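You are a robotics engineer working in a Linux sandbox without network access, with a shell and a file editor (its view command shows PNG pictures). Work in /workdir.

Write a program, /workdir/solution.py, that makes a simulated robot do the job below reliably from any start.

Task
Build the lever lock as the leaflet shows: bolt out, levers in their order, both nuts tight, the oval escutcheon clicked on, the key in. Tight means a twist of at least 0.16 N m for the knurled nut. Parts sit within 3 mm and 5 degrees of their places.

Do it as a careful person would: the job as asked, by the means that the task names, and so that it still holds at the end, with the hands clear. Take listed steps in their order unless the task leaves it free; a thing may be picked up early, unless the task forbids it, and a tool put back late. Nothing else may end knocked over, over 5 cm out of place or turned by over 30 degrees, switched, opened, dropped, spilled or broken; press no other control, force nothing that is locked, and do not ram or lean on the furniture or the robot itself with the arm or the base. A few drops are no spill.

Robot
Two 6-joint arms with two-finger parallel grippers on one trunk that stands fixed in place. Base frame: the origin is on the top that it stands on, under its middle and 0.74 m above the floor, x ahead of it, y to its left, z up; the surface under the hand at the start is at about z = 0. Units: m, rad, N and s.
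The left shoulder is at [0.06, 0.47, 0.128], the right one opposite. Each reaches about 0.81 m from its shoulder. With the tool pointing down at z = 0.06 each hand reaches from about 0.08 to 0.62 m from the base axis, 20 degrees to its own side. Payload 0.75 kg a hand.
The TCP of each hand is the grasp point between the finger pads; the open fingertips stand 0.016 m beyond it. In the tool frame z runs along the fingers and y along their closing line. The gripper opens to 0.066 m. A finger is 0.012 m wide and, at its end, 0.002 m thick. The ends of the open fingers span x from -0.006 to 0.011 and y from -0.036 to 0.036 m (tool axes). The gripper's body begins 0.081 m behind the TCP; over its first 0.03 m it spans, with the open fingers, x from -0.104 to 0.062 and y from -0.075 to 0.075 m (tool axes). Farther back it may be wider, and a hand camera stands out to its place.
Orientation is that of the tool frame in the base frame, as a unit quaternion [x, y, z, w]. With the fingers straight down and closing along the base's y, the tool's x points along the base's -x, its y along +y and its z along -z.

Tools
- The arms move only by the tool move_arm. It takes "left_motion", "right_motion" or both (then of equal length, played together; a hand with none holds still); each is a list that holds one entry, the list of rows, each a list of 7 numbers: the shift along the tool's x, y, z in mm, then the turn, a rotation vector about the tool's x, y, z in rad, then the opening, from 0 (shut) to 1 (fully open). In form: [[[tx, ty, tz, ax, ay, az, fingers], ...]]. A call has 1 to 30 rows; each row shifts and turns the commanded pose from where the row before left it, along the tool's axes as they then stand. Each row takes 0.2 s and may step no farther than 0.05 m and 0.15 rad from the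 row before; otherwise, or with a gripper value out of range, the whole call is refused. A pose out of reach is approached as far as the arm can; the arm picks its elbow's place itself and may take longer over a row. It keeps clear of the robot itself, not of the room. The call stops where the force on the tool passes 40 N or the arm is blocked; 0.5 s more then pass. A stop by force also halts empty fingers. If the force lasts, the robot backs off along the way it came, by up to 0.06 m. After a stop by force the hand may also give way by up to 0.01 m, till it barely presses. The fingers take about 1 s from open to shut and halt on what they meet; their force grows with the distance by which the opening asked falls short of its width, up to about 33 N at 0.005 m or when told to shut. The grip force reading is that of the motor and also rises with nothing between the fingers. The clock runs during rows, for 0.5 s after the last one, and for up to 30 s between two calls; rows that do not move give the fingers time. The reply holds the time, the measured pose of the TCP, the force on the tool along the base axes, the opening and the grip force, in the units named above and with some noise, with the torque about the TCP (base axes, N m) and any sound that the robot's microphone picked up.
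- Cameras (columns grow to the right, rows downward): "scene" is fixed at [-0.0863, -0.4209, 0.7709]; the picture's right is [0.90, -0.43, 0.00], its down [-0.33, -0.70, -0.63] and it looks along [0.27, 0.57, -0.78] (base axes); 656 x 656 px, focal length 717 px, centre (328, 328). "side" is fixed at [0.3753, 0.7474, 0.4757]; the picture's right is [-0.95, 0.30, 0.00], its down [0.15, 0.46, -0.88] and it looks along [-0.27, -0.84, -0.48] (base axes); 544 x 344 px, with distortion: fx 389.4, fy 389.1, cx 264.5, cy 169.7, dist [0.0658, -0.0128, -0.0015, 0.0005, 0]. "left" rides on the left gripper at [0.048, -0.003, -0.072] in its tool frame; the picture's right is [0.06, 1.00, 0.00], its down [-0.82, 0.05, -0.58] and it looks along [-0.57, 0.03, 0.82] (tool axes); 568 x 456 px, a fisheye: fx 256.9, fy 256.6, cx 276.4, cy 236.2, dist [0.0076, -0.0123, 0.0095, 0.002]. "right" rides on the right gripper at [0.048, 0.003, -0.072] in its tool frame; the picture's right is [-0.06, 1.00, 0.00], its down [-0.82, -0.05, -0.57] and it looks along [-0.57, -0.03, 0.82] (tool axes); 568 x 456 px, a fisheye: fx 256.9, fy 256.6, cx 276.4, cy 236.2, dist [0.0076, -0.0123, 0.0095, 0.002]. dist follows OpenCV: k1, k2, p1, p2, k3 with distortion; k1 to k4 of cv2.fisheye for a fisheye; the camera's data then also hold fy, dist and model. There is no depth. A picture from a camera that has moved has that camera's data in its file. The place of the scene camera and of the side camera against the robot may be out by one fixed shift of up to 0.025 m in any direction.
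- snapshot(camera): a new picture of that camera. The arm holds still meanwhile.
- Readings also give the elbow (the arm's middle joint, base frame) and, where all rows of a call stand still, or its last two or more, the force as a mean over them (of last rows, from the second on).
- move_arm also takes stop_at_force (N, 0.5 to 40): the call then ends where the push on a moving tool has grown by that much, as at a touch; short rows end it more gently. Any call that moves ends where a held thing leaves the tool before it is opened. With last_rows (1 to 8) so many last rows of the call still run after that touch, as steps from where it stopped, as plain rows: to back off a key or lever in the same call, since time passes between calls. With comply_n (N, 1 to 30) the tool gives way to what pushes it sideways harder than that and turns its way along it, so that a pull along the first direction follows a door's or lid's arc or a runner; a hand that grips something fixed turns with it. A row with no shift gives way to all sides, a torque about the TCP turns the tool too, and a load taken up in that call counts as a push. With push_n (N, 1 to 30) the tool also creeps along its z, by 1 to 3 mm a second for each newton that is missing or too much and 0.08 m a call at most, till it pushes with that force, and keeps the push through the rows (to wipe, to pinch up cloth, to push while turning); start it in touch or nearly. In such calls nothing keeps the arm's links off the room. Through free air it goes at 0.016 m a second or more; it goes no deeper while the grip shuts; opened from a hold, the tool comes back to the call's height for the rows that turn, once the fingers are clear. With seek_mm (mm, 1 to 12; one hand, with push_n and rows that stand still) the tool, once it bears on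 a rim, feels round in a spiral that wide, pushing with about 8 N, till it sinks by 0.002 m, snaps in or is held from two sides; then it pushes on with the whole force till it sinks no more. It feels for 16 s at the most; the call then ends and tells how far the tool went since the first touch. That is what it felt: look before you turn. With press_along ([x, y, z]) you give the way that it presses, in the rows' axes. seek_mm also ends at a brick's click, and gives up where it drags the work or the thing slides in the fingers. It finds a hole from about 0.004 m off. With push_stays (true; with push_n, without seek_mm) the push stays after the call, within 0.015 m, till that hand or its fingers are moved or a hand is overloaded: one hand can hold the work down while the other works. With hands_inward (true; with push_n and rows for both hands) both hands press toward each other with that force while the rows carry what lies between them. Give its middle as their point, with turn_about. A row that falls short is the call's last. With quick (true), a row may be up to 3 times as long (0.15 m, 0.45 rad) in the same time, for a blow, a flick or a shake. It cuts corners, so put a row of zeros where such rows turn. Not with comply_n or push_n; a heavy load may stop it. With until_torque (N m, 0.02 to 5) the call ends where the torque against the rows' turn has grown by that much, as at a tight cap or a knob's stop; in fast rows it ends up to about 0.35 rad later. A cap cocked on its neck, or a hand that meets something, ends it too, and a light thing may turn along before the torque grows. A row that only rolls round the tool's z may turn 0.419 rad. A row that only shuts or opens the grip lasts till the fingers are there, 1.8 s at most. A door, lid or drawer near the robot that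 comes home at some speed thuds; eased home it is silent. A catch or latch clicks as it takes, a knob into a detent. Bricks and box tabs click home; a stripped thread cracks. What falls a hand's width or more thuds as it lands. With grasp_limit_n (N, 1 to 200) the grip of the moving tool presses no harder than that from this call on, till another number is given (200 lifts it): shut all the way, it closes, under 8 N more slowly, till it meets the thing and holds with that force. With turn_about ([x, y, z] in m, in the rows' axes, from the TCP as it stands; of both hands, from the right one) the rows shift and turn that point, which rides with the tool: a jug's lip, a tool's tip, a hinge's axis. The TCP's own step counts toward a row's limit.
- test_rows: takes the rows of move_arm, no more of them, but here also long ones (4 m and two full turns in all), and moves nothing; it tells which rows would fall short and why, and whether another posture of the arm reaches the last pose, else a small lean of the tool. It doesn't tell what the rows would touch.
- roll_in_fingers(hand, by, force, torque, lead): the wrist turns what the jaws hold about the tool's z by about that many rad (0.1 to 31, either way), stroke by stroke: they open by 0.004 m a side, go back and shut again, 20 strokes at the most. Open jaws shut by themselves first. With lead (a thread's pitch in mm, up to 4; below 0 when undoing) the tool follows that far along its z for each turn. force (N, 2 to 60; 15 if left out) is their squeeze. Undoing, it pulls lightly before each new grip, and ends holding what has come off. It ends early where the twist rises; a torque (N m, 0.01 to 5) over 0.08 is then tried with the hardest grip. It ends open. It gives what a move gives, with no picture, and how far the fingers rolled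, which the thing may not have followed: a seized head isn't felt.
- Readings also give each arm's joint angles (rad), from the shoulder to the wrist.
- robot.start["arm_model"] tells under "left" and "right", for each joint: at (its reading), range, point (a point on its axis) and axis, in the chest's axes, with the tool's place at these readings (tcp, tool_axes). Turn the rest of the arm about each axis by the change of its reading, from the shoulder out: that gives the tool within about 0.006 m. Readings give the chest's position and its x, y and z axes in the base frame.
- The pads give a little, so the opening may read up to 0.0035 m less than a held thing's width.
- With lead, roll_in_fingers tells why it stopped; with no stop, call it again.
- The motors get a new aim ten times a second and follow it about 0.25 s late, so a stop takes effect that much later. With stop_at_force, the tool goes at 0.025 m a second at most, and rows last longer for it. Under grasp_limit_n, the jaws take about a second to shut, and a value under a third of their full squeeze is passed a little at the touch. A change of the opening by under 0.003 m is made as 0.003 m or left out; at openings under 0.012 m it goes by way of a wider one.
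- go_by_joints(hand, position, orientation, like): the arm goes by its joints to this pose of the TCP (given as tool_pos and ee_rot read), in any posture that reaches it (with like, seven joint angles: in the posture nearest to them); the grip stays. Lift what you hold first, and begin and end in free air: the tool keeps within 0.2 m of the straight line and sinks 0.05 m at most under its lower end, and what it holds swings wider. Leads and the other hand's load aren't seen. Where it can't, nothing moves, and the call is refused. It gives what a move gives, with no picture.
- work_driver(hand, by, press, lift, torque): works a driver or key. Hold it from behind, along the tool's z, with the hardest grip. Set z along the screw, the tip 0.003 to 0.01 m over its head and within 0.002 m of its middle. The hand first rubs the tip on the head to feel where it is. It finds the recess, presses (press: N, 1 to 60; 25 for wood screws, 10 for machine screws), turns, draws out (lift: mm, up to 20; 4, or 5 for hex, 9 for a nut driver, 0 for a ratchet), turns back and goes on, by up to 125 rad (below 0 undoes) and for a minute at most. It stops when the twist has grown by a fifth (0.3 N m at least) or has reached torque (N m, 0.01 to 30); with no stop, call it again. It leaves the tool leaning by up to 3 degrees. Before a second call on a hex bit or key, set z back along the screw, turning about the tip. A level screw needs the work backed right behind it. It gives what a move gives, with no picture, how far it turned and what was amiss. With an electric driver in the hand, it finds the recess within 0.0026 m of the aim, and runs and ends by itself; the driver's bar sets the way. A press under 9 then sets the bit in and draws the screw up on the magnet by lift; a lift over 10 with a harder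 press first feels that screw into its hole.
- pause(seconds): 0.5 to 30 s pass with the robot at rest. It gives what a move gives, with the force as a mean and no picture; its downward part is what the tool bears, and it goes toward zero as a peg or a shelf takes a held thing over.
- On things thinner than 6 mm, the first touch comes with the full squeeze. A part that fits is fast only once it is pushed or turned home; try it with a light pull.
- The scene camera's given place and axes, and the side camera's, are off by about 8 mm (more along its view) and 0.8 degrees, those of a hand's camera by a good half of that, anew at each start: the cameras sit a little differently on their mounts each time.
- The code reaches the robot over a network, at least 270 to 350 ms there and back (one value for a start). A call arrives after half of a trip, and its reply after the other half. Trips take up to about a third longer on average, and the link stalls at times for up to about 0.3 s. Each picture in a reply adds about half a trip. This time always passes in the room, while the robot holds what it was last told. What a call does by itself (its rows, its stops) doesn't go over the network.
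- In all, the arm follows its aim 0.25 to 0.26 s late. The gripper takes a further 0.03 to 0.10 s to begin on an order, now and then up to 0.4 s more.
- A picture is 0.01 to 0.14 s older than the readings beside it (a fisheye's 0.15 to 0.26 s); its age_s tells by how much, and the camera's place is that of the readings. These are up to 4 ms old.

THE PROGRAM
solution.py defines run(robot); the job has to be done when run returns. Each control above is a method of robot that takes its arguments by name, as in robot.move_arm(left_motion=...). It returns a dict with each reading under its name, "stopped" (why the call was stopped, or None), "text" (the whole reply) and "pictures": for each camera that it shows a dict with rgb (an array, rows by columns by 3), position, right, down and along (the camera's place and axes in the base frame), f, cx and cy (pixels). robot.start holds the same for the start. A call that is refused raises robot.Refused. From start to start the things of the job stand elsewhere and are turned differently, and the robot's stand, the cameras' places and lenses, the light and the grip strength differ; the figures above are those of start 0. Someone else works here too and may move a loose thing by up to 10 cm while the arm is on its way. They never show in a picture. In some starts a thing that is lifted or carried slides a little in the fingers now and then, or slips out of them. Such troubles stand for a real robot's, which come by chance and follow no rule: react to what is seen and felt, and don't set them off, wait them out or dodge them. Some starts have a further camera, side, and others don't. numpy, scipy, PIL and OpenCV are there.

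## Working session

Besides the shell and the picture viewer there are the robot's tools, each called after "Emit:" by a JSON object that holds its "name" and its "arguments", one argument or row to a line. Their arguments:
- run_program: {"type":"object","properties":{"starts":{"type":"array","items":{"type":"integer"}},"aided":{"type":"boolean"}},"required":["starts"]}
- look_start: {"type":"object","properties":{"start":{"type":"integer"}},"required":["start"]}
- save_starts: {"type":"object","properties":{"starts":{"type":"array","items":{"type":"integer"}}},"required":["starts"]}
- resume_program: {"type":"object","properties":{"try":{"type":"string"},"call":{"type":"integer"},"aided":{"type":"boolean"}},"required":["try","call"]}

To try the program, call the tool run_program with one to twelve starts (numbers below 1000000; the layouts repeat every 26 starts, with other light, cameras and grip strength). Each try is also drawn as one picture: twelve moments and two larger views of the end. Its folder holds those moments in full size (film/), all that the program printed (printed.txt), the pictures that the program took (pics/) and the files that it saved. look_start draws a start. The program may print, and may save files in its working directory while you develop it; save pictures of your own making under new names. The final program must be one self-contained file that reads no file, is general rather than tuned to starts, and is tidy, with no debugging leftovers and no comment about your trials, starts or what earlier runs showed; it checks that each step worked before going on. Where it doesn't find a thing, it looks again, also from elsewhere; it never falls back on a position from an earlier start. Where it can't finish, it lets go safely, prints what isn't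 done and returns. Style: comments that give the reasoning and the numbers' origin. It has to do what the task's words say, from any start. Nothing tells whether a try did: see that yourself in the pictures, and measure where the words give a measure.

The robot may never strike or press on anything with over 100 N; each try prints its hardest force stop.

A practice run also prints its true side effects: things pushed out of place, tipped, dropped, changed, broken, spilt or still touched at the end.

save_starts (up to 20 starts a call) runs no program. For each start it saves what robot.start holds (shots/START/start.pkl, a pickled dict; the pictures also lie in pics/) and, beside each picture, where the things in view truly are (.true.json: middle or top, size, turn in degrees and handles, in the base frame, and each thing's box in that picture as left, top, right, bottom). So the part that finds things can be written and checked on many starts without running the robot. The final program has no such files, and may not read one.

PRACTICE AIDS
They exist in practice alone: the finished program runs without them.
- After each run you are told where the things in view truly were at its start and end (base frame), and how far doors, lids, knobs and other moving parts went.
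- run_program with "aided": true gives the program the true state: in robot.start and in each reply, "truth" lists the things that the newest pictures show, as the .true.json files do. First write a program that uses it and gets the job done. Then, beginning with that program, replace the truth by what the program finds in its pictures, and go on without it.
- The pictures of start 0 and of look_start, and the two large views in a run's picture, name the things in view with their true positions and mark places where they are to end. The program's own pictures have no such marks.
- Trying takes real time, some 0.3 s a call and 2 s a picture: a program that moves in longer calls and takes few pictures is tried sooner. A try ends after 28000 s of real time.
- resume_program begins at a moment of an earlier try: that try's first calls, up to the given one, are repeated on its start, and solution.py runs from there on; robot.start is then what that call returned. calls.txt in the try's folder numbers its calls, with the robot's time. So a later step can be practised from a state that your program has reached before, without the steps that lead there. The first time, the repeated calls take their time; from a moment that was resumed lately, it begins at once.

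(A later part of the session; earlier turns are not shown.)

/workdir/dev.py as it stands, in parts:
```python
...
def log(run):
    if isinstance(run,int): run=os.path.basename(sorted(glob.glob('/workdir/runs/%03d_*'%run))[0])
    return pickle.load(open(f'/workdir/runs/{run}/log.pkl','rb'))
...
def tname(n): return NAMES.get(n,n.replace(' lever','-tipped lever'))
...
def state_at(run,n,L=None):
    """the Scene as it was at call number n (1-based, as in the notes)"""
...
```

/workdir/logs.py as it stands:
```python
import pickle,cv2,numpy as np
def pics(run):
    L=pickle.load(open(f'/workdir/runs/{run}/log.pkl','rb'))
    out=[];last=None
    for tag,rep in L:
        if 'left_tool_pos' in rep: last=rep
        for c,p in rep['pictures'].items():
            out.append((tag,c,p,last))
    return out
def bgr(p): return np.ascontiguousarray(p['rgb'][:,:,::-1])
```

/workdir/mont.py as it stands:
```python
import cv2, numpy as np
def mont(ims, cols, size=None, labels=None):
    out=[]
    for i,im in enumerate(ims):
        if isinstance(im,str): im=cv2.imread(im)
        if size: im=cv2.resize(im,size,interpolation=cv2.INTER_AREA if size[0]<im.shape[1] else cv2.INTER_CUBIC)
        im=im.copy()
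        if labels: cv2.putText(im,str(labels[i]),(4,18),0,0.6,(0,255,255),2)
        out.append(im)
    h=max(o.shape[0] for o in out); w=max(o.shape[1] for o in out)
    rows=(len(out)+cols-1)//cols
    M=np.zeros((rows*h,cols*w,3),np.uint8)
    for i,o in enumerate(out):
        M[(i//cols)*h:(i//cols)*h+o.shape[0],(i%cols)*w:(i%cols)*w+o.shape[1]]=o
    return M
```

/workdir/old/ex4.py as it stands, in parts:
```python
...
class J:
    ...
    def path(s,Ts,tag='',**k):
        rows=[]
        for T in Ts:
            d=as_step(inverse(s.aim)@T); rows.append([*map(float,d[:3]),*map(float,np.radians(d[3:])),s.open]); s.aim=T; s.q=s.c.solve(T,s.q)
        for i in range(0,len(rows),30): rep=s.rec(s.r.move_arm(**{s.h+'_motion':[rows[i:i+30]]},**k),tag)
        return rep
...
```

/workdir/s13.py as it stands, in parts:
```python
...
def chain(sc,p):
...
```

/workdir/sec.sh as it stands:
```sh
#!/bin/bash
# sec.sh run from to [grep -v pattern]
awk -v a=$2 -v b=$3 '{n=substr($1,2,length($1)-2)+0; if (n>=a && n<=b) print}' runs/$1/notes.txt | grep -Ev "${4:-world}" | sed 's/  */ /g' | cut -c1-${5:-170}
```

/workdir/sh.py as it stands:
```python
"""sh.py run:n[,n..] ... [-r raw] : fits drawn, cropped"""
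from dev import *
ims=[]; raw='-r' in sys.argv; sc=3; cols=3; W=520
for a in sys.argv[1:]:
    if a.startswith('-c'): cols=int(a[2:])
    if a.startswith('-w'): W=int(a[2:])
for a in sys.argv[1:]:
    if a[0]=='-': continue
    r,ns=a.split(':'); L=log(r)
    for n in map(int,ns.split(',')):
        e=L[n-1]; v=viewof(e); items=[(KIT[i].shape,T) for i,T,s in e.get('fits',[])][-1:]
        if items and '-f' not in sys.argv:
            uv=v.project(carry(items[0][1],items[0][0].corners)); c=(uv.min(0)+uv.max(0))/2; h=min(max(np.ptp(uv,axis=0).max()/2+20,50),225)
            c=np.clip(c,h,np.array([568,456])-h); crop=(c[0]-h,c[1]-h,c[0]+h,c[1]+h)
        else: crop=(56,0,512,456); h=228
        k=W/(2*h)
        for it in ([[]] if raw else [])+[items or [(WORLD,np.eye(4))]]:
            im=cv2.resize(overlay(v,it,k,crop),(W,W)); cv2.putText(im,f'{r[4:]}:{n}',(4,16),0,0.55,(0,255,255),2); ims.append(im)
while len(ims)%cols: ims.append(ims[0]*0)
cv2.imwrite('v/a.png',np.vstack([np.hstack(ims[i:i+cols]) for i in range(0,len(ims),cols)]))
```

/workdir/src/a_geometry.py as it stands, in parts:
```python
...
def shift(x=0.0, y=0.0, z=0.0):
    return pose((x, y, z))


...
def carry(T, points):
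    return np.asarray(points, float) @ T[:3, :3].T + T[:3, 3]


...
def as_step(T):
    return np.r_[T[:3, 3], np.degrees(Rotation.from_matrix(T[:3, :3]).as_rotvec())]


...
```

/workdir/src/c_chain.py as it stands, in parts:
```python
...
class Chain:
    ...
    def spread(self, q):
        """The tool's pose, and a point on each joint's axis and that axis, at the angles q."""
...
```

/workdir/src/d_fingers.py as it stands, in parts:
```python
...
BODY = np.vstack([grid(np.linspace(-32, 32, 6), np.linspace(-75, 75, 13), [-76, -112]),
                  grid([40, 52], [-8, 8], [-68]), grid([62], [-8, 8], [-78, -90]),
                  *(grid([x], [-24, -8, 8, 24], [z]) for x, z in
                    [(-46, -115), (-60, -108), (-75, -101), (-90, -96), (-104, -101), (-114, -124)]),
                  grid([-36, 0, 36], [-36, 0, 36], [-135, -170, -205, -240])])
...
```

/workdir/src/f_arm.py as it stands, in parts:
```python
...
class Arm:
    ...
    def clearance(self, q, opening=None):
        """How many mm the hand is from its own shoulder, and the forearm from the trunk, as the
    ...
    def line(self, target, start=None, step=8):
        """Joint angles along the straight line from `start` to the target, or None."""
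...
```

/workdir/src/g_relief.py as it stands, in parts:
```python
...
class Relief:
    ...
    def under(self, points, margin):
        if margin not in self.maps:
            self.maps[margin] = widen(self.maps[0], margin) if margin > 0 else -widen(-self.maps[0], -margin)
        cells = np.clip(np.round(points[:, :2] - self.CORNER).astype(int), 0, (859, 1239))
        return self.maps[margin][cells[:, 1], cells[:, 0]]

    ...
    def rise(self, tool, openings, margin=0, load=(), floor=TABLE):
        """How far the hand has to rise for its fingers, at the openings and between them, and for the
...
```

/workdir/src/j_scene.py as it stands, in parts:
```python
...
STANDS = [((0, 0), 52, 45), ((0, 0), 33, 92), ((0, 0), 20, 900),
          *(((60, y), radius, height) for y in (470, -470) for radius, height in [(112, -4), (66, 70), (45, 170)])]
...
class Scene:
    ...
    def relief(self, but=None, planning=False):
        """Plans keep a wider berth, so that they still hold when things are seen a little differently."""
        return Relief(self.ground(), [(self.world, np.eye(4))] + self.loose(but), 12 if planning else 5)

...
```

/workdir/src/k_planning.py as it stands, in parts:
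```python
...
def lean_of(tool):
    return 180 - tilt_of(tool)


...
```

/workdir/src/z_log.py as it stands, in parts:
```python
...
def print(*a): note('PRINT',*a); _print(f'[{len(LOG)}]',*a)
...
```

```bash
cd /workdir; cat dev.py; cat src/z_log.py; cat src/c_chain.py
```

```text
import pickle,glob,sys,os
_src=sorted(glob.glob('/workdir/src/[a-y]_*.py'))
for _f in _src: exec(compile(open(_f).read(),_f,'exec'))
from mont import mont
from logs import pics,bgr
np.set_printoptions(precision=2, suppress=True, linewidth=170)
def rect(v,T,x0,x1,y0,y1,sc=8,grid=10):
    """top view of plane z=0 of frame T; picture up = +x, left = +y"""
    xs=np.arange(x1,x0,-1/sc); ys=np.arange(y1,y0,-1/sc)
    P=np.stack([*np.meshgrid(xs,ys,indexing='ij'),np.zeros((len(xs),len(ys)))],-1)
    im=v.sample(v.rgb,v.project(carry(T,P)),cv2.INTER_CUBIC)
    im=np.ascontiguousarray(np.clip(im,0,255).astype(np.uint8)[:,:,::-1])
    if grid:
        o=im.copy()
        for x in np.arange(np.ceil(x0/grid)*grid,x1,grid):
            r=int(round((x1-x)*sc)); cv2.line(o,(0,r),(im.shape[1],r),(0,0,255),1); cv2.putText(im,str(int(x)),(0,r-2),0,0.45,(255,255,0),1)
        for y in np.arange(np.ceil(y0/grid)*grid,y1,grid):
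            c=int(round((y1-y)*sc)); cv2.line(o,(c,0),(c,im.shape[0]),(0,0,255),1); cv2.putText(im,str(int(y)),(c+2,12),0,0.45,(255,255,0),1)
        im=cv2.addWeighted(im,0.7,o,0.3,0)
    return im
def overlay(v,items,sc=3,crop=None,rot=True,pad=15):
    im=cv2.resize(np.clip(v.rgb,0,255).astype(np.uint8)[:,:,::-1],None,fx=sc,fy=sc,interpolation=cv2.INTER_CUBIC)
    allp=[]
    cols=[(0,0,255),(255,0,255),(0,255,0),(255,255,0),(0,255,255)]
    for k,(sh,T) in enumerate(items):
        s=sh.seen_from(carry(inverse(T),v.eye))
        uv=v.project(carry(T,sh.points[s]))
        if k==0: allp=uv
        for u in uv: cv2.circle(im,tuple(int(round(c*4)) for c in np.clip((u+0.5)*sc-0.5,-1e4,1e4)),4,cols[k%5],-1,cv2.LINE_AA,2)
    if crop is True:
        lo=np.maximum(allp.min(0)-pad,0);hi=allp.max(0)+pad; crop=(lo[0],lo[1],hi[0],hi[1])
    if crop is not None:
        x0,y0,x1,y1=[int(c*sc) for c in crop]; im=im[y0:y1,x0:x1]
    return cv2.rotate(im,cv2.ROTATE_180) if rot else im
def zoom(v,crop,sc=4,grid=20):
    x0,y0,x1,y1=crop
    im=cv2.resize(np.clip(v.rgb[y0:y1,x0:x1],0,255).astype(np.uint8)[:,:,::-1],None,fx=sc,fy=sc,interpolation=cv2.INTER_CUBIC)
    for x in range(-(-x0//grid)*grid,x1,grid):
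        c=int((x-x0+0.5)*sc); cv2.putText(im,str(x),(c+2,12),0,0.45,(255,255,0),1)
        for y in range(-(-y0//grid)*grid,y1,grid):
            r=int((y-y0+0.5)*sc); cv2.drawMarker(im,(c,r),(0,0,255),cv2.MARKER_CROSS,7)
    for y in range(-(-y0//grid)*grid,y1,grid):
        cv2.putText(im,str(y),(0,int((y-y0+0.5)*sc)-2),0,0.45,(255,255,0),1)
    return im
def dark_mask(v,th=62):
    """crude finger mask for offline work"""
    g=cv2.GaussianBlur(v.rgb,(0,0),1.0)
    m=((g.max(2)<th)&((g[...,1]-g[...,0])<4)).astype(np.uint8)
    m=cv2.morphologyEx(m,cv2.MORPH_OPEN,np.ones((5,5),np.uint8))
    n,l=cv2.connectedComponents(m)
    keep=set(l[:,0])|set(l[:,-1])|set(l[-1]); keep.discard(0)
    return np.isin(l,list(keep))
def common_mask(V,th=0.85):
    med=np.percentile(np.array([v.rgb.max(2) for v in V]),75,axis=0)
    m=(med<75).astype(np.uint8)
    m=cv2.dilate(m,np.ones((7,7),np.uint8))
    for v in V: v.free[m>0]=0
def bundle(make,params,free,obs,rounds=(2,1.5,1.5),fixpose=False,verbose=True,psig=3.0,slack=None,skip=()):
    """make(params,counts)->Shape ; obs: list of [view,T,others]; refines params[free] and each T"""
    p0=dict(params); params=dict(params); glare=np.zeros(len(obs)); T0=[o[1].copy() for o in obs]
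    for reach in rounds:
        S=make(params,None)
        dS=[]
        for k in free:
            q=dict(params); q[k]+=0.02; dS.append((make(q,S.counts).points-S.points)/0.02)
        dS=np.array(dS).reshape(len(free),len(S.points),3)
        tr=[]
        for v,T,oth in obs:
            idx,px,n,w=v.outline(S,T,oth); off,f,sg=v.trace(px,n,reach)
            tr.append((idx,n,(px*n).sum(1)+off,w*f,sg))
        dp=np.zeros(len(free)); N=len(free)+7*len(obs)
        for it in range(5):
            H=np.zeros((N,N)); g=np.zeros(N); rms=[]
            pts=S.points+np.tensordot(dp,dS,1)
            for j,(o,(idx,n,aim,w,sg)) in enumerate(zip(obs,tr)):
                v,T,_=o; P=pts[idx]; at=v.project(carry(T,P))
                ac=np.stack([((v.project(carry(T,P+0.05*a))-at)*n).sum(1) for a in (X,Y,Z)],1)/0.05
                J=np.c_[(dS[:,idx]*ac).sum(2).T,ac,np.radians(np.cross(P,ac)),-sg]
                r=aim-(at*n).sum(1)+glare[j]*sg
                ww=w/(1+(r/(0.3*reach+0.1))**2)**2
                ii=np.r_[np.arange(len(free)),len(free)+7*j+np.arange(7)]
                H[np.ix_(ii,ii)]+=J.T@(J*ww[:,None]); g[ii]+=J.T@(ww*r)
                sl=np.r_[[1e-3]*6 if fixpose else (slack if slack is not None else [50]*6),0.4]
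                jj=ii[-7:]; H[jj,jj]+=1/sl**2; g[jj]-=np.r_[as_step(inverse(T0[j])@T),glare[j]]/sl**2
                rms.append(np.sqrt((ww*r*r).sum()/max(ww.sum(),1e-6)))
            for i,k in enumerate(free):
                H[i,i]+=1/psig**2; g[i]-=(params[k]+dp[i]-p0[k])/psig**2
            st=np.linalg.solve(H,g); dp+=st[:len(free)]
            for j,o in enumerate(obs):
                s=st[len(free)+7*j:][:7]; o[1]=o[1]@as_pose(s[:6]); glare[j]+=s[6]
        for i,k in enumerate(free): params[k]+=dp[i]
    sg=np.sqrt(np.diag(np.linalg.inv(H)))
    if verbose:
        print(' '.join(f"{k}={params[k]:.2f}({sg[i]:.2f})" for i,k in enumerate(free)))
        print('rms',np.array(rms),'glare',glare)
    return params
def tool(rep,h='left'): return pose(1000*np.array(rep[h+'_tool_pos']),Rotation.from_quat(rep[h+'_ee_rot']).as_matrix())
def joints(rep,h='left'): return np.array(rep[h+'_joint angles'])[MOVING]
def startof(s): return pickle.load(open(f'/workdir/shots/{s}/start.pkl','rb'))
def plot(series,size=(560,380),title=''):
    """series: list of (x,y) arrays"""
    im=np.full((size[1],size[0],3),255,np.uint8); xs=np.concatenate([s[0] for s in series]); ys=np.concatenate([s[1] for s in series])
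    x0,x1,y0,y1=xs.min(),xs.max(),np.nanmin(ys),np.nanmax(ys); x1+=1e-9; y1+=1e-9
    f=lambda x,y:(int(45+(x-x0)/(x1-x0)*(size[0]-55)),int(size[1]-25-(y-y0)/(y1-y0)*(size[1]-50)))
    def ticks(a,b):
        st=10**np.floor(np.log10((b-a)/4)); st*=[m for m in (1,2,5,10) if (b-a)/st/m<9][0]; return np.arange(np.ceil(a/st)*st,b,st)
    for t in ticks(x0,x1): cv2.line(im,f(t,y0),f(t,y1),(220,220,220)); cv2.putText(im,'%g'%round(t,6),(f(t,y0)[0]-10,size[1]-8),0,.4,(0,0,0))
    for t in ticks(y0,y1): cv2.line(im,f(x0,t),f(x1,t),(220,220,220)); cv2.putText(im,'%g'%round(t,6),(2,f(x0,t)[1]+4),0,.4,(0,0,0))
    for k,(x,y) in enumerate(series):
        c=[(200,0,0),(0,0,220),(0,150,0),(180,0,180),(0,150,200),(0,0,0)][k%6]
        for i in range(len(x)):
            cv2.circle(im,f(x[i],y[i]),2,c,-1)
            if i: cv2.line(im,f(x[i-1],y[i-1]),f(x[i],y[i]),c,1,cv2.LINE_AA)
    cv2.putText(im,title,(50,15),0,.5,(0,0,0)); return im
def handviews(run,hand=None,pick=None):
    """calibrated views: returns list of (tag,hand,view,last,mount); view.pose = read tool @ true mount"""
    P=pics(run); M={}; out=[]
    for c in ('left','right'):
        Q=[p for p in P if p[1]==c and p[3][c+'_opening']>0.045]
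        fs=[]
        for tag,_,p,last in Q[::max(1,len(Q)//4)]:
            v=View(p); f=find_fingers(v,tool(last,c),last[c+'_opening']*1000); fs.append((f.support,inverse(f.pose)@v.pose))
        if fs: M[c]=max(fs,key=lambda x:x[0])[1]
    for i,(tag,c,p,last) in enumerate(P):
        if c not in M or (hand and c!=hand) or (pick is not None and i not in pick): continue
        v=View(p); v.given=v.pose; T=tool(last,c); v.pose=T@M[c]; blank_fingers(v,T,last[c+'_opening']*1000)
        out.append((tag,c,v,last,M[c]))
    return out
def log(run):
    if isinstance(run,int): run=os.path.basename(sorted(glob.glob('/workdir/runs/%03d_*'%run))[0])
    return pickle.load(open(f'/workdir/runs/{run}/log.pkl','rb'))
def viewof(e):
    (c,p),=e['rep']['pictures'].items()
    v=View({**p,'rgb':cv2.imdecode(p['rgb'],1)})
    if 'cam' in e: v.pose=e['cam'].copy(); blank_fingers(v,e['tool'],e['opening'])
    return v
def img(v,sc=1): return cv2.rotate(cv2.resize(v.rgb.astype(np.uint8)[:,:,::-1],None,fx=sc,fy=sc,interpolation=cv2.INTER_CUBIC),cv2.ROTATE_180)
KIT=kit(); WORLD=Shape(fixture_prisms()+board_prisms())
def show(e,sc=2,crop=None,world=False):
    v=viewof(e); items=[(KIT[i].shape,T) for i,T,s in e.get('fits',[])]
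    if world or not items: items.append((WORLD,np.eye(4)))
    return overlay(v,items,sc,crop,pad=40)
def views(run): return [(e,viewof(e)) for e in log(run) if 'cam' in e]
NAMES={'bolt':'lock bolt','cap':'lock cap','nut':'knurled nut','escutcheon':'oval escutcheon','key':'six-lever key'}
def tname(n): return NAMES.get(n,n.replace(' lever','-tipped lever'))
def truths(L):
    """name -> list of (centre in world, yaw, tilt), first seen in the log"""
    T={}
    for e in L:
        for t in e['rep'].get('truth') or []:
            l=T.setdefault(t['name'],[])
            if (t['name']=='knurled nut' and all(np.linalg.norm(np.array(t['centre'])-u['centre'])>0.01 for u in l)) or not l: l.append(t)
    C=np.r_[np.array(T['lever lock case'][0]['centre'][:2])*1000,12]
    return {n:[(np.array(t['centre'])*1000-C,wrap(t['yaw']+90),t.get('tilt',0)) for t in l] for n,l in T.items()}
def crop_at(v,P,r=30,size=240):
    u=v.project(P); d=np.linalg.norm(P-v.eye); k=r*257/d
    if not v.is_free(u[None])[0]: return None
    M=np.array([[-2*k/size,0,u[0]+k],[0,-2*k/size,u[1]+k]])
    return cv2.warpAffine(v.rgb.astype(np.uint8)[:,:,::-1].copy(),M,(size,size),flags=cv2.INTER_CUBIC|cv2.WARP_INVERSE_MAP)
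RUNS=[f'013_start{s}' for s in range(6)]+[f'014_start{s}' for s in (6,13,15,18,19,20,21,28,29,30)]
class FakeRobot:
    def __init__(s,n): s.start=startof(n if os.path.exists(f'/workdir/shots/{n}') else n%26)
def offline(run):
    L=log(run); n=int(run.split('start')[1]); sc=Scene(FakeRobot(n)); V=[(e,viewof(e)) for e in L if 'cam' in e]
    for a in sc.arms:
        E=[e for e,v in V if e['hand']==a.hand]
        if E: e=E[0]; a.mount=e['mount']; a.state[:3]=0; 
    C=np.array((211,80,12) if n%26 in (0,1,6,10,11,13,20,22,23,24) else (261,130,12))
    for a in sc.arms: a.state[:3]=-C
    return sc,V,truths(L)
def state_at(run,n,L=None):
    """the Scene as it was at call number n (1-based, as in the notes)"""
    L=L or log(run); s=int(run.split('start')[1]); sc=Scene(FakeRobot(s))
    for e in L[:n]:
        if 'cam' in e:
            a=sc.left if e['hand']=='left' else sc.right
            a.mount=e['mount']; a.state=e['state'].copy(); a.q_seen=e['q'].copy(); sc.leaflet=e['leaflet']
            for p,T in zip(sc.parts,e['parts']): p.pose=None if T is None else T.copy()
            for i,T,_ in e['fits']: sc.parts[i].pose=T.copy()
        if 'left_tool_pos' in e['rep']:
            for a in sc.arms: a.read(e['rep'])
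    return sc
import pickle,time,traceback,resource
np.set_printoptions(precision=2, suppress=True, linewidth=170)
LOG=[]; NOTES=[]; CTX={'tag':'','t0':time.time()}
def note(*a):
    s=' '.join(str(x) for x in a); NOTES.append(f"[{len(LOG)}] "+s)
_print=print
def print(*a): note('PRINT',*a); _print(f'[{len(LOG)}]',*a)
class Spy:
    def __init__(s,r): s.r=r; s.start=r.start; s.Refused=r.Refused; s.n=0; CTX['truth']=r.start.get('truth')
    def __getattr__(s,k):
        f=getattr(s.r,k)
        def call(**a):
            t=time.time()
            if t-CTX['t0']>CTX.get('budget',6000): raise RuntimeError('budget')
            rep=f(**a); s.n+=1
            e={kk:v for kk,v in rep.items() if kk!='pictures'}
            e['pictures']={c:{**p,'rgb':cv2.imencode('.png',p['rgb'])[1]} for c,p in rep['pictures'].items()}
            LOG.append(dict(kind=k,args=a,rep=e,tag=CTX['tag'],t0=t-CTX['t0'],t1=time.time()-CTX['t0']))
            if k=='snapshot': CTX['truth']=rep.get('truth')
            if rep.get('stopped'): note('STOPPED',k,rep['stopped'])
            if rep.get('heard'): note('HEARD',rep['heard'])
            if k=='roll_in_fingers': note('rolled',rep.get('fingers rolled'),rep.get('strokes'))
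            if 'push_n' in a: note('push',a['push_n'],rep['left_tool_pos'],rep['left_mean force'])
            return rep
        return call
def true_of(part):
    n={'bolt':'lock bolt','cap':'lock cap','nut':'knurled nut','escutcheon':'oval escutcheon','key':'six-lever key'}.get(part.name,part.name.replace(' lever','-tipped lever'))
    T=[t for t in (CTX['truth'] or []) if t['name']==n]
    if not T or 'C' not in CTX: return None
    for t in CTX['truth']:
        if t['name']=='lever lock case': CTX['C']=np.r_[np.array(t['centre'][:2])*1000,12]; CTX['Cy']=wrap(t['yaw']+90)
    a=CTX.get('Cy',0); a=a if abs(a)<20 else 0
    return [(turn(Z,-a)[:3,:3]@(np.array(t['centre'])*1000-CTX['C']),wrap(t['yaw']+90-a),t['tilt']) for t in T]
def tr(part,T):
    ts=true_of(part)
    if not ts or T is None: return ''
    m=carry(T,part.shape.middle); t=min(ts,key=lambda t:np.linalg.norm(t[0]-m))
    return f"| err {np.round(m-t[0],1)} yaw {wrap(yaw_of(T)-t[1]):.1f} tilt {tilt_of(T):.1f}/{t[2]}"
def where(part): return 'None' if part.pose is None else f'{np.round(part.middle,1)} y{yaw_of(part.pose):.0f} t{tilt_of(part.pose):.0f}'
def hook(cls,name,after,before=None):
    f=getattr(cls,name) if isinstance(cls,type) else cls[name]
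    def g(*a,**k):
        if before: before(*a,**k)
        r=f(*a,**k)
        if after: after(r,*a,**k)
        return r
    if isinstance(cls,type): setattr(cls,name,g)
    else: cls[name]=g
G=globals()
def _look(view,scene,arm):
    LOG[-1].update(cam=view.pose.copy(),tool=arm.tool,opening=arm.opening,hand=arm.hand,mount=arm.mount,q=arm.q.copy(),parts=[None if p.pose is None else p.pose.copy() for p in scene.parts],fits=[],leaflet=scene.leaflet,state=arm.state.copy(),hold=arm.hold if arm.held else None)
hook(Scene,'look',_look); hook(Scene,'find_case',_look)
_learn=Arm.learn
def learn(arm,view,world):
    T=arm.tool; _learn(arm,view,world); note(f'  world {world.support:.2f} n{world.count:.0f} jump',as_step(inverse(T)@arm.tool))
Arm.learn=learn
def keep(scene,part,T,s):
    for e in LOG[::-1]:
        if 'fits' in e: e['fits'].append((scene.parts.index(part),T.copy(),s)); break
def _track(f,scene,part,view,guess,*a,**k):
    keep(scene,part,f.pose,f.support)
    note(f'  track {part.name} {f.support:.2f} n{f.count:.0f} d',as_step(inverse(guess)@f.pose),tr(part,f.pose))
hook(Scene,'track',_track)
_fit=fit
def fit(*a,**k):
    f=_fit(*a,**k); CTX.setdefault('fits',[]).append(f); del CTX['fits'][:-20]; return f
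def _hand(r,scene,arm):
    p=arm.held; f=CTX['fits'][-1] if p.name!='key' else [f for f in CTX['fits'] if f.pose is p.pose][0]; keep(scene,p,p.pose,f.support)
    note(f'  hand {p.name} {f.support:.2f} n{f.count:.0f}','SLID' if arm.anchor is not CTX['anchor'] else '','d',as_step(inverse(CTX['hold'])@arm.hold),'seat',as_step(inverse(p.seat)@p.pose),tr(p,p.pose))
hook(G,'check_hand',_hand,lambda scene,arm:CTX.update(hold=arm.hold,anchor=arm.anchor))
def _examine(fs,part,spot,F,*a):
    note(f'  examine {part.name} at',np.round(spot),len(F),[(float(round(f.rating,2)),int(tilt_of(f.pose))) for f in fs[:4]],tr(part,fs[0].pose if fs else None))
hook(G,'examine',_examine)
hook(G,'search',lambda r,scene,part,*a:note('search',part.name,where(part)))
hook(G,'inspect',lambda r,scene,part:(note('inspect',part.name,r,where(part)),r and keep(scene,part,part.pose,1)))
_rate=rate
def rate(*a):
    f=_rate(*a); CTX['rating']=f.rating; return f
hook(G,'check_place',lambda r,scene,arm,part,first:first and note(f'  rating {CTX["rating"]:.2f}'))
hook(G,'plan',lambda t,scene,part:note('take None') if t is None else note('take',t.arm.hand,f'{t.cost:.1f} lean {lean_of(part.pose@t.alike@t.hold):.0f}',as_step(t.hold),t.opening,None if t.put is None else as_step(t.put),f'{time.time()-CTX["tp"]:.1f}s'),lambda *a:CTX.update(tp=time.time()))
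hook(G,'seating',None)
for _n in ('pick','set_down','lead_in','wiggle','check_seat','screw_down','click_on','put_away','find'): hook(G,_n,None,lambda *a,_n=_n,**k:note('--',_n))
def _assemble(scene,part):
    CTX['tag']=part.name; note('=====',part.name,int(time.time()-CTX['t0']),'s')
    if len(LOG): open('notes.txt','w').write('\n'.join(NOTES)+'\n')
hook(G,'assemble',None,_assemble)
_follow=Arm.follow
def follow(arm,path,*a,**k):
    q0=arm.q.copy(); s0=arm.slack.copy(); r=_follow(arm,path,*a,**k); T=arm.tool_at(path[-1]); A=arm.tool
    LOG[-1].update(q0=q0,goal=np.array(path[-1]),q1=arm.q.copy(),band=arm.band.copy(),slack0=s0,touching=k.get('touching',False),hand=arm.hand)
    note(f'move {gap(arm.tool_at(q0),T)[0]:.1f} miss',A[:3,3]-T[:3,3],f'{gap(A,T)[1]:.2f}deg F',LOG[-1]['rep'][arm.hand+'_wrist_force'],f'open {arm.opening:.1f}'); return r
Arm.follow=follow
hook(Arm,'grip',lambda r,arm,o:note('grip',round(o,1),f'-> {arm.opening:.1f}',LOG[-1]['rep'][arm.hand+'_finger_force']))
hook(Arm,'press',lambda r,arm,n:note('push',n,arm.tool[:3,3],LOG[-1]['rep'].get('left_mean force')))
work=run
def run(robot):
    spy=Spy(robot); t=CTX['t0']=time.time()
    C=[t for t in robot.start.get('truth') or [] if t['name']=='lever lock case']
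    if C: CTX['C']=np.r_[np.array(C[0]['centre'][:2])*1000,12]
    try: work(spy)
    except Exception as e: note(traceback.format_exc()); _print('budget' if str(e)=='budget' else traceback.format_exc()[-700:])
    finally:
        pickle.dump(LOG,open('log.pkl','wb')); open('notes.txt','w').write('\n'.join(NOTES)+'\n'); _print('calls',len(LOG),'secs',int(time.time()-t),'MB',resource.getrusage(0).ru_maxrss//1024)

# --------------------------------------------------------------------------------------
# Kinematics
# --------------------------------------------------------------------------------------

MOVING = [0, 1, 3, 4, 5, 6]         # the third of the seven joints in the readings is a dummy
DOWN = turn(Y, 180)                 # fingers straight down, closing along y, camera towards -x


class Chain:
    """An arm's six joints as arm_model gives them; joint angles are in radians."""

    def __init__(self, start, hand):
        model = start["arm_model"][hand]
        chest = pose(1000 * np.array(start["chest position"]))
        self.zero = np.array(model["at"])[MOVING]
        self.limits = np.array(model["range"])[MOVING]
        self.points = carry(chest, 1000 * np.array(model["point"])[MOVING])
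        self.axes = unit(np.array(model["axis"])[MOVING])
        axes = Rotation.from_matrix(np.array(model["tool_axes"]).T).as_matrix()
        self.tool = chest @ pose(1000 * np.array(model["tcp"]), axes)
        self.skews = np.cross(self.axes[:, None], np.eye(3)).transpose(0, 2, 1)

    def spread(self, q):
        """The tool's pose, and a point on each joint's axis and that axis, at the angles q."""
        angle = (q - self.zero)[:, None, None]
        turns = np.eye(3) + np.sin(angle) * self.skews + (1 - np.cos(angle)) * self.skews @ self.skews
        R, p = np.eye(3), np.zeros(3)
        points, axes = np.empty((6, 3)), np.empty((6, 3))
        for i in range(6):
            points[i], axes[i] = R @ self.points[i] + p, R @ self.axes[i]
            R = R @ turns[i]
            p = points[i] - R @ self.points[i]
        return pose(p, R) @ self.tool, points, axes

    def forward(self, q):
        return self.spread(q)[0]

    def jacobian(self, q):
        """The tool's pose, and its shift (mm) and turn (rad) in base axes per radian of each joint."""
        T, points, axes = self.spread(q)
        return T, np.vstack([np.cross(axes, T[:3, 3] - points).T, axes.T])

    def solve(self, target, q):
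        """The joint angles near q that reach the target, or None."""
        scale = np.r_[1, 1, 1, 200, 200, 200]
        for _ in range(30):
            T, J = self.jacobian(q)
            miss = scale * np.r_[target[:3, 3] - T[:3, 3],
                                 Rotation.from_matrix(target[:3, :3] @ T[:3, :3].T).as_rotvec()]
            if np.abs(miss).max() < 0.005:
                return q
            J = J * scale[:, None]
            step = np.linalg.solve(J.T @ J + np.eye(6), J.T @ miss)
            q = q + step * min(1, 0.6 / np.abs(step).max())
        return None
```

```bash
cd /workdir; cat > s50.py <<'E'
from dev import *
L=log('026_start144')
for n in (38,42,43,47,48):
    sc=state_at('026_start144',n,L); a=sc.right; a.fingers=66 if n>46 else 0
    q=a.q; print(n,q,'tool',as_step(a.tool)[:3],lean_of(a.tool),'clear',a.clearance(q),'state',a.state[:3],a.state[3:9], a.chain.limits.T if n==38 else '')
    tool,joints,_=a.chain.spread(q); print('  forearm',np.linalg.norm(np.linspace(joints[2], joints[4], 12)[:, :2], axis=1).min() - 45)
    r=sc.relief()
    for m in (0,2,9): print('  rise',m,r.rise(a.tool,(a.opening,66),m))
    print('  up',[a.line(shift(z=h)@a.tool,a.q,20) is not None for h in (10,20,35,50,75,100,140,190)])
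    T=a.tool
    for h in (0,20,50,100,150):
        far=carry(shift(z=h)@T,BODY); k=(r.under(far,9)-far[:,2]); print('   h',h,round(k.max(),1),far[k.argmax()],r.under(far,9)[k.argmax()])
print(STANDS)
E
python3 s50.py; grep -n "BODY\|GUARDED\|SHOULDER" -A2 src/d_fingers.py | head -50; ls runs/026_start144/film
```

```text
38 [ 1.48  0.63  1.28 -0.3   1.05 -2.18] tool [-97.77 -64.67  35.84] 17.092748651527614 clear 56.02309547251848 state [-259.13 -128.88  -13.24] [-0.01  0.   -0.01  0.02  0.03  0.05] [[-3.05 -1.82  0.03 -3.05 -1.83 -3.05]
 [ 3.05  1.22  3.11  3.05  2.2   3.05]]
  forearm 56.02309547251848
  rise 0 -19.425557637384646
  rise 2 -19.425557637384646
  rise 9 -19.425557637384646
  up [True, True, True, True, True, True, True, True]
   h 0 -28.5 [-234.31 -120.67  120.5 ] 92.0
   h 20 -48.5 [-234.31 -120.67  140.5 ] 92.0
   h 50 -78.5 [-234.31 -120.67  170.5 ] 92.0
   h 100 -128.5 [-234.31 -120.67  220.5 ] 92.0
   h 150 -178.5 [-234.31 -120.67  270.5 ] 92.0
42 [ 1.52  0.62  1.34 -0.39  0.97 -2.07] tool [-101.78  -63.07   29.57] 22.08797427584375 clear 41.65008026467849 state [-257.81 -132.71  -13.16] [-0.01 -0.   -0.01  0.02  0.03  0.05] 
  forearm 41.65008026467849
  rise 0 802.2992170604839
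  rise 2 802.2992170604839
  rise 9 802.3654005087932
  up [True, True, True, True, True, True, True, True]
   h 0 798.4 [-235.36 -136.56  101.63] 900.0
   h 20 778.4 [-235.36 -136.56  121.63] 900.0
   h 50 748.4 [-235.36 -136.56  151.63] 900.0
   h 100 698.4 [-235.36 -136.56  201.63] 900.0
   h 150 648.4 [-235.36 -136.56  251.63] 900.0
43 [ 1.52  0.58  1.29 -0.37  1.06 -2.11] tool [-101.79  -65.93   61.21] 21.528158960147977 clear 41.696002415873494 state [-257.81 -132.71  -13.16] [-0.01 -0.   -0.01  0.02  0.03  0.05] 
  forearm 41.696002415873494
  rise 0 769.5059647567828
  rise 2 769.5059647567828
  rise 9 769.5059647567828
  up [True, True, True, True, True, True, True, True]
   h 0 765.5 [-243.8  -124.34  134.49] 900.0
   h 20 745.5 [-243.8  -124.34  154.49] 900.0
   h 50 715.5 [-243.8  -124.34  184.49] 900.0
   h 100 665.5 [-243.8  -124.34  234.49] 900.0
   h 150 615.5 [-243.8  -124.34  284.49] 900.0
47 [ 1.51  0.58  1.28 -0.37  1.07 -2.1 ] tool [-101.93  -64.8    65.69] 21.691641325486387 clear 41.939671169297014 state [-258.05 -133.07  -13.54] [-0.01 -0.   -0.01  0.02  0.03  0.05] 
  forearm 41.939671169297014
  rise 0 765.3226277912394
  rise 2 765.3226277912394
  rise 9 765.3226277912394
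  up [True, True, True, True, True, True, True, True]
   h 0 761.3 [-244.24 -122.83  138.68] 900.0
   h 20 741.3 [-244.24 -122.83  158.68] 900.0
   h 50 711.3 [-244.24 -122.83  188.68] 900.0
   h 100 661.3 [-244.24 -122.83  238.68] 900.0
   h 150 611.3 [-244.24 -122.83  288.68] 900.0
48 [ 1.51  0.58  1.28 -0.37  1.07 -2.1 ] tool [-101.51  -64.41   66.18] 21.87554609770058 clear 41.859819430065656 state [-258.05 -133.07  -13.54] [-0.01 -0.   -0.01  0.02  0.03  0.05] 
  forearm 41.859819430065656
  rise 0 765.329085729468
  rise 2 765.329085729468
  rise 9 765.329085729468
  up [True, True, True, True, True, True, True, True]
   h 0 761.3 [-243.97 -122.71  138.67] 900.0
   h 20 741.3 [-243.97 -122.71  158.67] 900.0
   h 50 711.3 [-243.97 -122.71  188.67] 900.0
   h 100 661.3 [-243.97 -122.71  238.67] 900.0
   h 150 611.3 [-243.97 -122.71  288.67] 900.0
[((0, 0), 52, 45), ((0, 0), 33, 92), ((0, 0), 20, 900), ((60, 470), 112, -4), ((60, 470), 66, 70), ((60, 470), 45, 170), ((60, -470), 112, -4), ((60, -470), 66, 70), ((60, -470), 45, 170)]
50:BODY = np.vstack([grid(np.linspace(-32, 32, 6), np.linspace(-75, 75, 13), [-76, -112]),
51-                  grid([40, 52], [-8, 8], [-68]), grid([62], [-8, 8], [-78, -90]),
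52-                  *(grid([x], [-24, -8, 8, 24], [z]) for x, z in
--
57:GUARDED = BODY[BODY[:, 0] > -80]
58:SHOULDER = [(114, 84), (90, 134)]
59-
60-
00_0s.png
01_47s.png
02_119s.png
03_208s.png
04_390s.png
05_592s.png
06_826s.png
07_1201s.png
08_1725s.png
09_2275s.png
10_2548s.png
11_2909s.png
```

```bash
cd /workdir; ./sec.sh 026_start152 93 103 'xxx' 170; python3 - <<'E'
from dev import *
for run in sorted(glob.glob('runs/02[456]_*')):
    r=os.path.basename(run); L=log(r); last={}
    for i,e in enumerate(L):
        for t in e['rep'].get('truth') or []:
            if t['name'] in('knurled nut',): continue
            c=np.array(t['centre'])*1000
            if t['name'] in last and np.linalg.norm(c-last[t['name']][0])>15 and tname(e['tag'])!=t['name'] and tname(last[t['name']][2])!=t['name']:
                print(r,t['name'],last[t['name']][1],i+1,'during',e['tag'],last[t['name']][0].round(),c.round())
            last[t['name']]=(c,i+1,e['tag'])
E
python3 sh.py 026_start152:96,107,110 -f -c3 -w450
```

```text
[93] world 0.73 n396 jump [ 0.69 -0.32 0.47 0.03 0.21 0.12]
[93] hand ward block 0.66 n118 d [ 0.14 0.24 -0.04 -0.06 0.03 -0.36] seat [-108.42 -328.86 10.12 -3.8 -22.53 166.83] | err [-0.9 -0.9 0.7] yaw 0.3 tilt 15.5/15
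[93] -- set_down
[95] move 410.5 miss [-0.33 2.53 4.4 ] 0.51deg F [-0.6, -1.2, 5.9] open 21.4
[96] world 0.67 n348 jump [ 0.99 0.61 -0.66 -0.45 0.29 -0.09]
[96] hand ward block 0.84 n121 d [-0.6 -0.38 0.61 -0.34 3.7 -0.09] seat [119.58 -25.2 15.65 -2.97 0.13 0.04] | err [0.6 0.2 1.6] yaw 0.0 tilt 3.0/3
[97] move 13.5 miss [ 0.8 4.63 11.72] 1.11deg F [-0.4, 0.2, 12.9] open 21.5
[98] move 12.6 miss [ 0.89 4.79 11.38] 1.79deg F [-0.1, 0.9, 15.7] open 21.4
[99] move 18.0 miss [ 0.94 5.47 15.43] 2.37deg F [1.2, 5.5, 19.6] open 21.5
[100] grip 32.0 -> 32.3 0.0
[101] move 35.0 miss [ -3.79 -5.72 -21.79] 3.01deg F [-1.6, -3.2, -0.1] open 32.5
[102] move 22.8 miss [-0.23 -0.04 -4.46] 0.40deg F [0.7, 0.9, -0.2] open 32.5
[103] grip 66.0 -> 66.0 0.0
[103] -- find
024_start100 lock leaflet 71 72 during spring comb [523.  64. 133.] [483. -28. 133.]
024_start100 lock leaflet 74 90 during spring comb [483. -28. 133.] [483. -96. 133.]
024_start100 lock leaflet 183 184 during spring comb [515. -97. 133.] [533. -91. 133.]
024_start100 lock leaflet 214 215 during spring comb [542. -99. 133.] [548. -80. 133.]
024_start100 lock leaflet 216 217 during spring comb [548. -80. 133.] [478.  15. 142.]
024_start100 lock leaflet 219 278 during bolt [478.  15. 142.] [491.  15. 133.]
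024_start100 spring comb 508 509 during cap [232.  10.  41.] [232.  -8.  34.]
024_start100 lock leaflet 546 547 during nut [491.  15. 133.] [521.  41. 133.]
024_start103 oval escutcheon 731 732 during key [ 204. -122.  120.] [ 207. -125.   90.]
024_start103 oval escutcheon 739 740 during key [ 197. -125.   76.] [ 197. -123.  108.]
024_start103 oval escutcheon 741 742 during key [ 196. -123.  108.] [262. 133. 127.]
024_start103 oval escutcheon 754 755 during key [264. 126.  92.] [264. 127. 121.]
024_start103 oval escutcheon 809 810 during key [264. 127.  93.] [263. 127. 120.]
024_start103 oval escutcheon 838 839 during key [263. 130. 121.] [ 201. -124.  111.]
024_start103 oval escutcheon 869 870 during key [ 198. -128.  111.] [267.  17.  92.]
024_start103 oval escutcheon 875 876 during key [274.  17.  76.] [275.  18. 110.]
024_start103 oval escutcheon 877 878 during key [289.  17. 110.] [283.   4.  96.]
024_start103 oval escutcheon 879 880 during key [283.   4.  96.] [234.  -4.  95.]
024_start103 oval escutcheon 882 883 during key [234.  -4.  96.] [235.  -2. 183.]
024_start103 oval escutcheon 884 885 during key [235.  -2. 183.] [281.   5. 184.]
024_start103 oval escutcheon 887 888 during key [281.   5. 184.] [276.  49. 184.]
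024_start103 oval escutcheon 890 891 during key [277.  49. 183.] [239.  59.  58.]
024_start103 oval escutcheon 892 893 during key [239.  59.  58.] [240.  26. 101.]
024_start103 oval escutcheon 893 894 during key [240.  26. 101.] [187.  22.  71.]
024_start103 oval escutcheon 896 897 during key [187.  22.  63.] [186.  23.  34.]
024_start103 oval escutcheon 899 900 during key [187.  21.  34.] [195.   9.  14.]
024_start84 lock leaflet 514 641 during key [528. 106. 133.] [540. 134. 133.]
025_start116 lock bolt 671 672 during blue lever [282. 147.  35.] [306. 149.  35.]
025_start116 red-tipped lever 671 672 during blue lever [316. 236.  28.] [325. 250.  22.]
025_start116 white-tipped lever 671 672 during blue lever [282. 122.  25.] [298. 127.  24.]
025_start116 ward block 671 672 during blue lever [231. 138.  26.] [255. 158.  29.]
025_start116 lever lock case 671 672 during blue lever [260. 130.  35.] [279. 141.  36.]
025_start126 spring comb 239 240 during red lever [253.  71.  27.] [259.  56.  25.]
025_start126 ward block 239 240 during red lever [181.  89.  23.] [188.  75.  23.]
025_start126 lever lock case 239 240 during red lever [210.  81.  31.] [217.  67.  30.]
025_start126 lock kit board 239 240 during red lever [205.  80.  19.] [211.  66.  19.]
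026_start152 lock bolt 19 20 during spring comb [324. -64.  25.] [290.  20.  25.]
```

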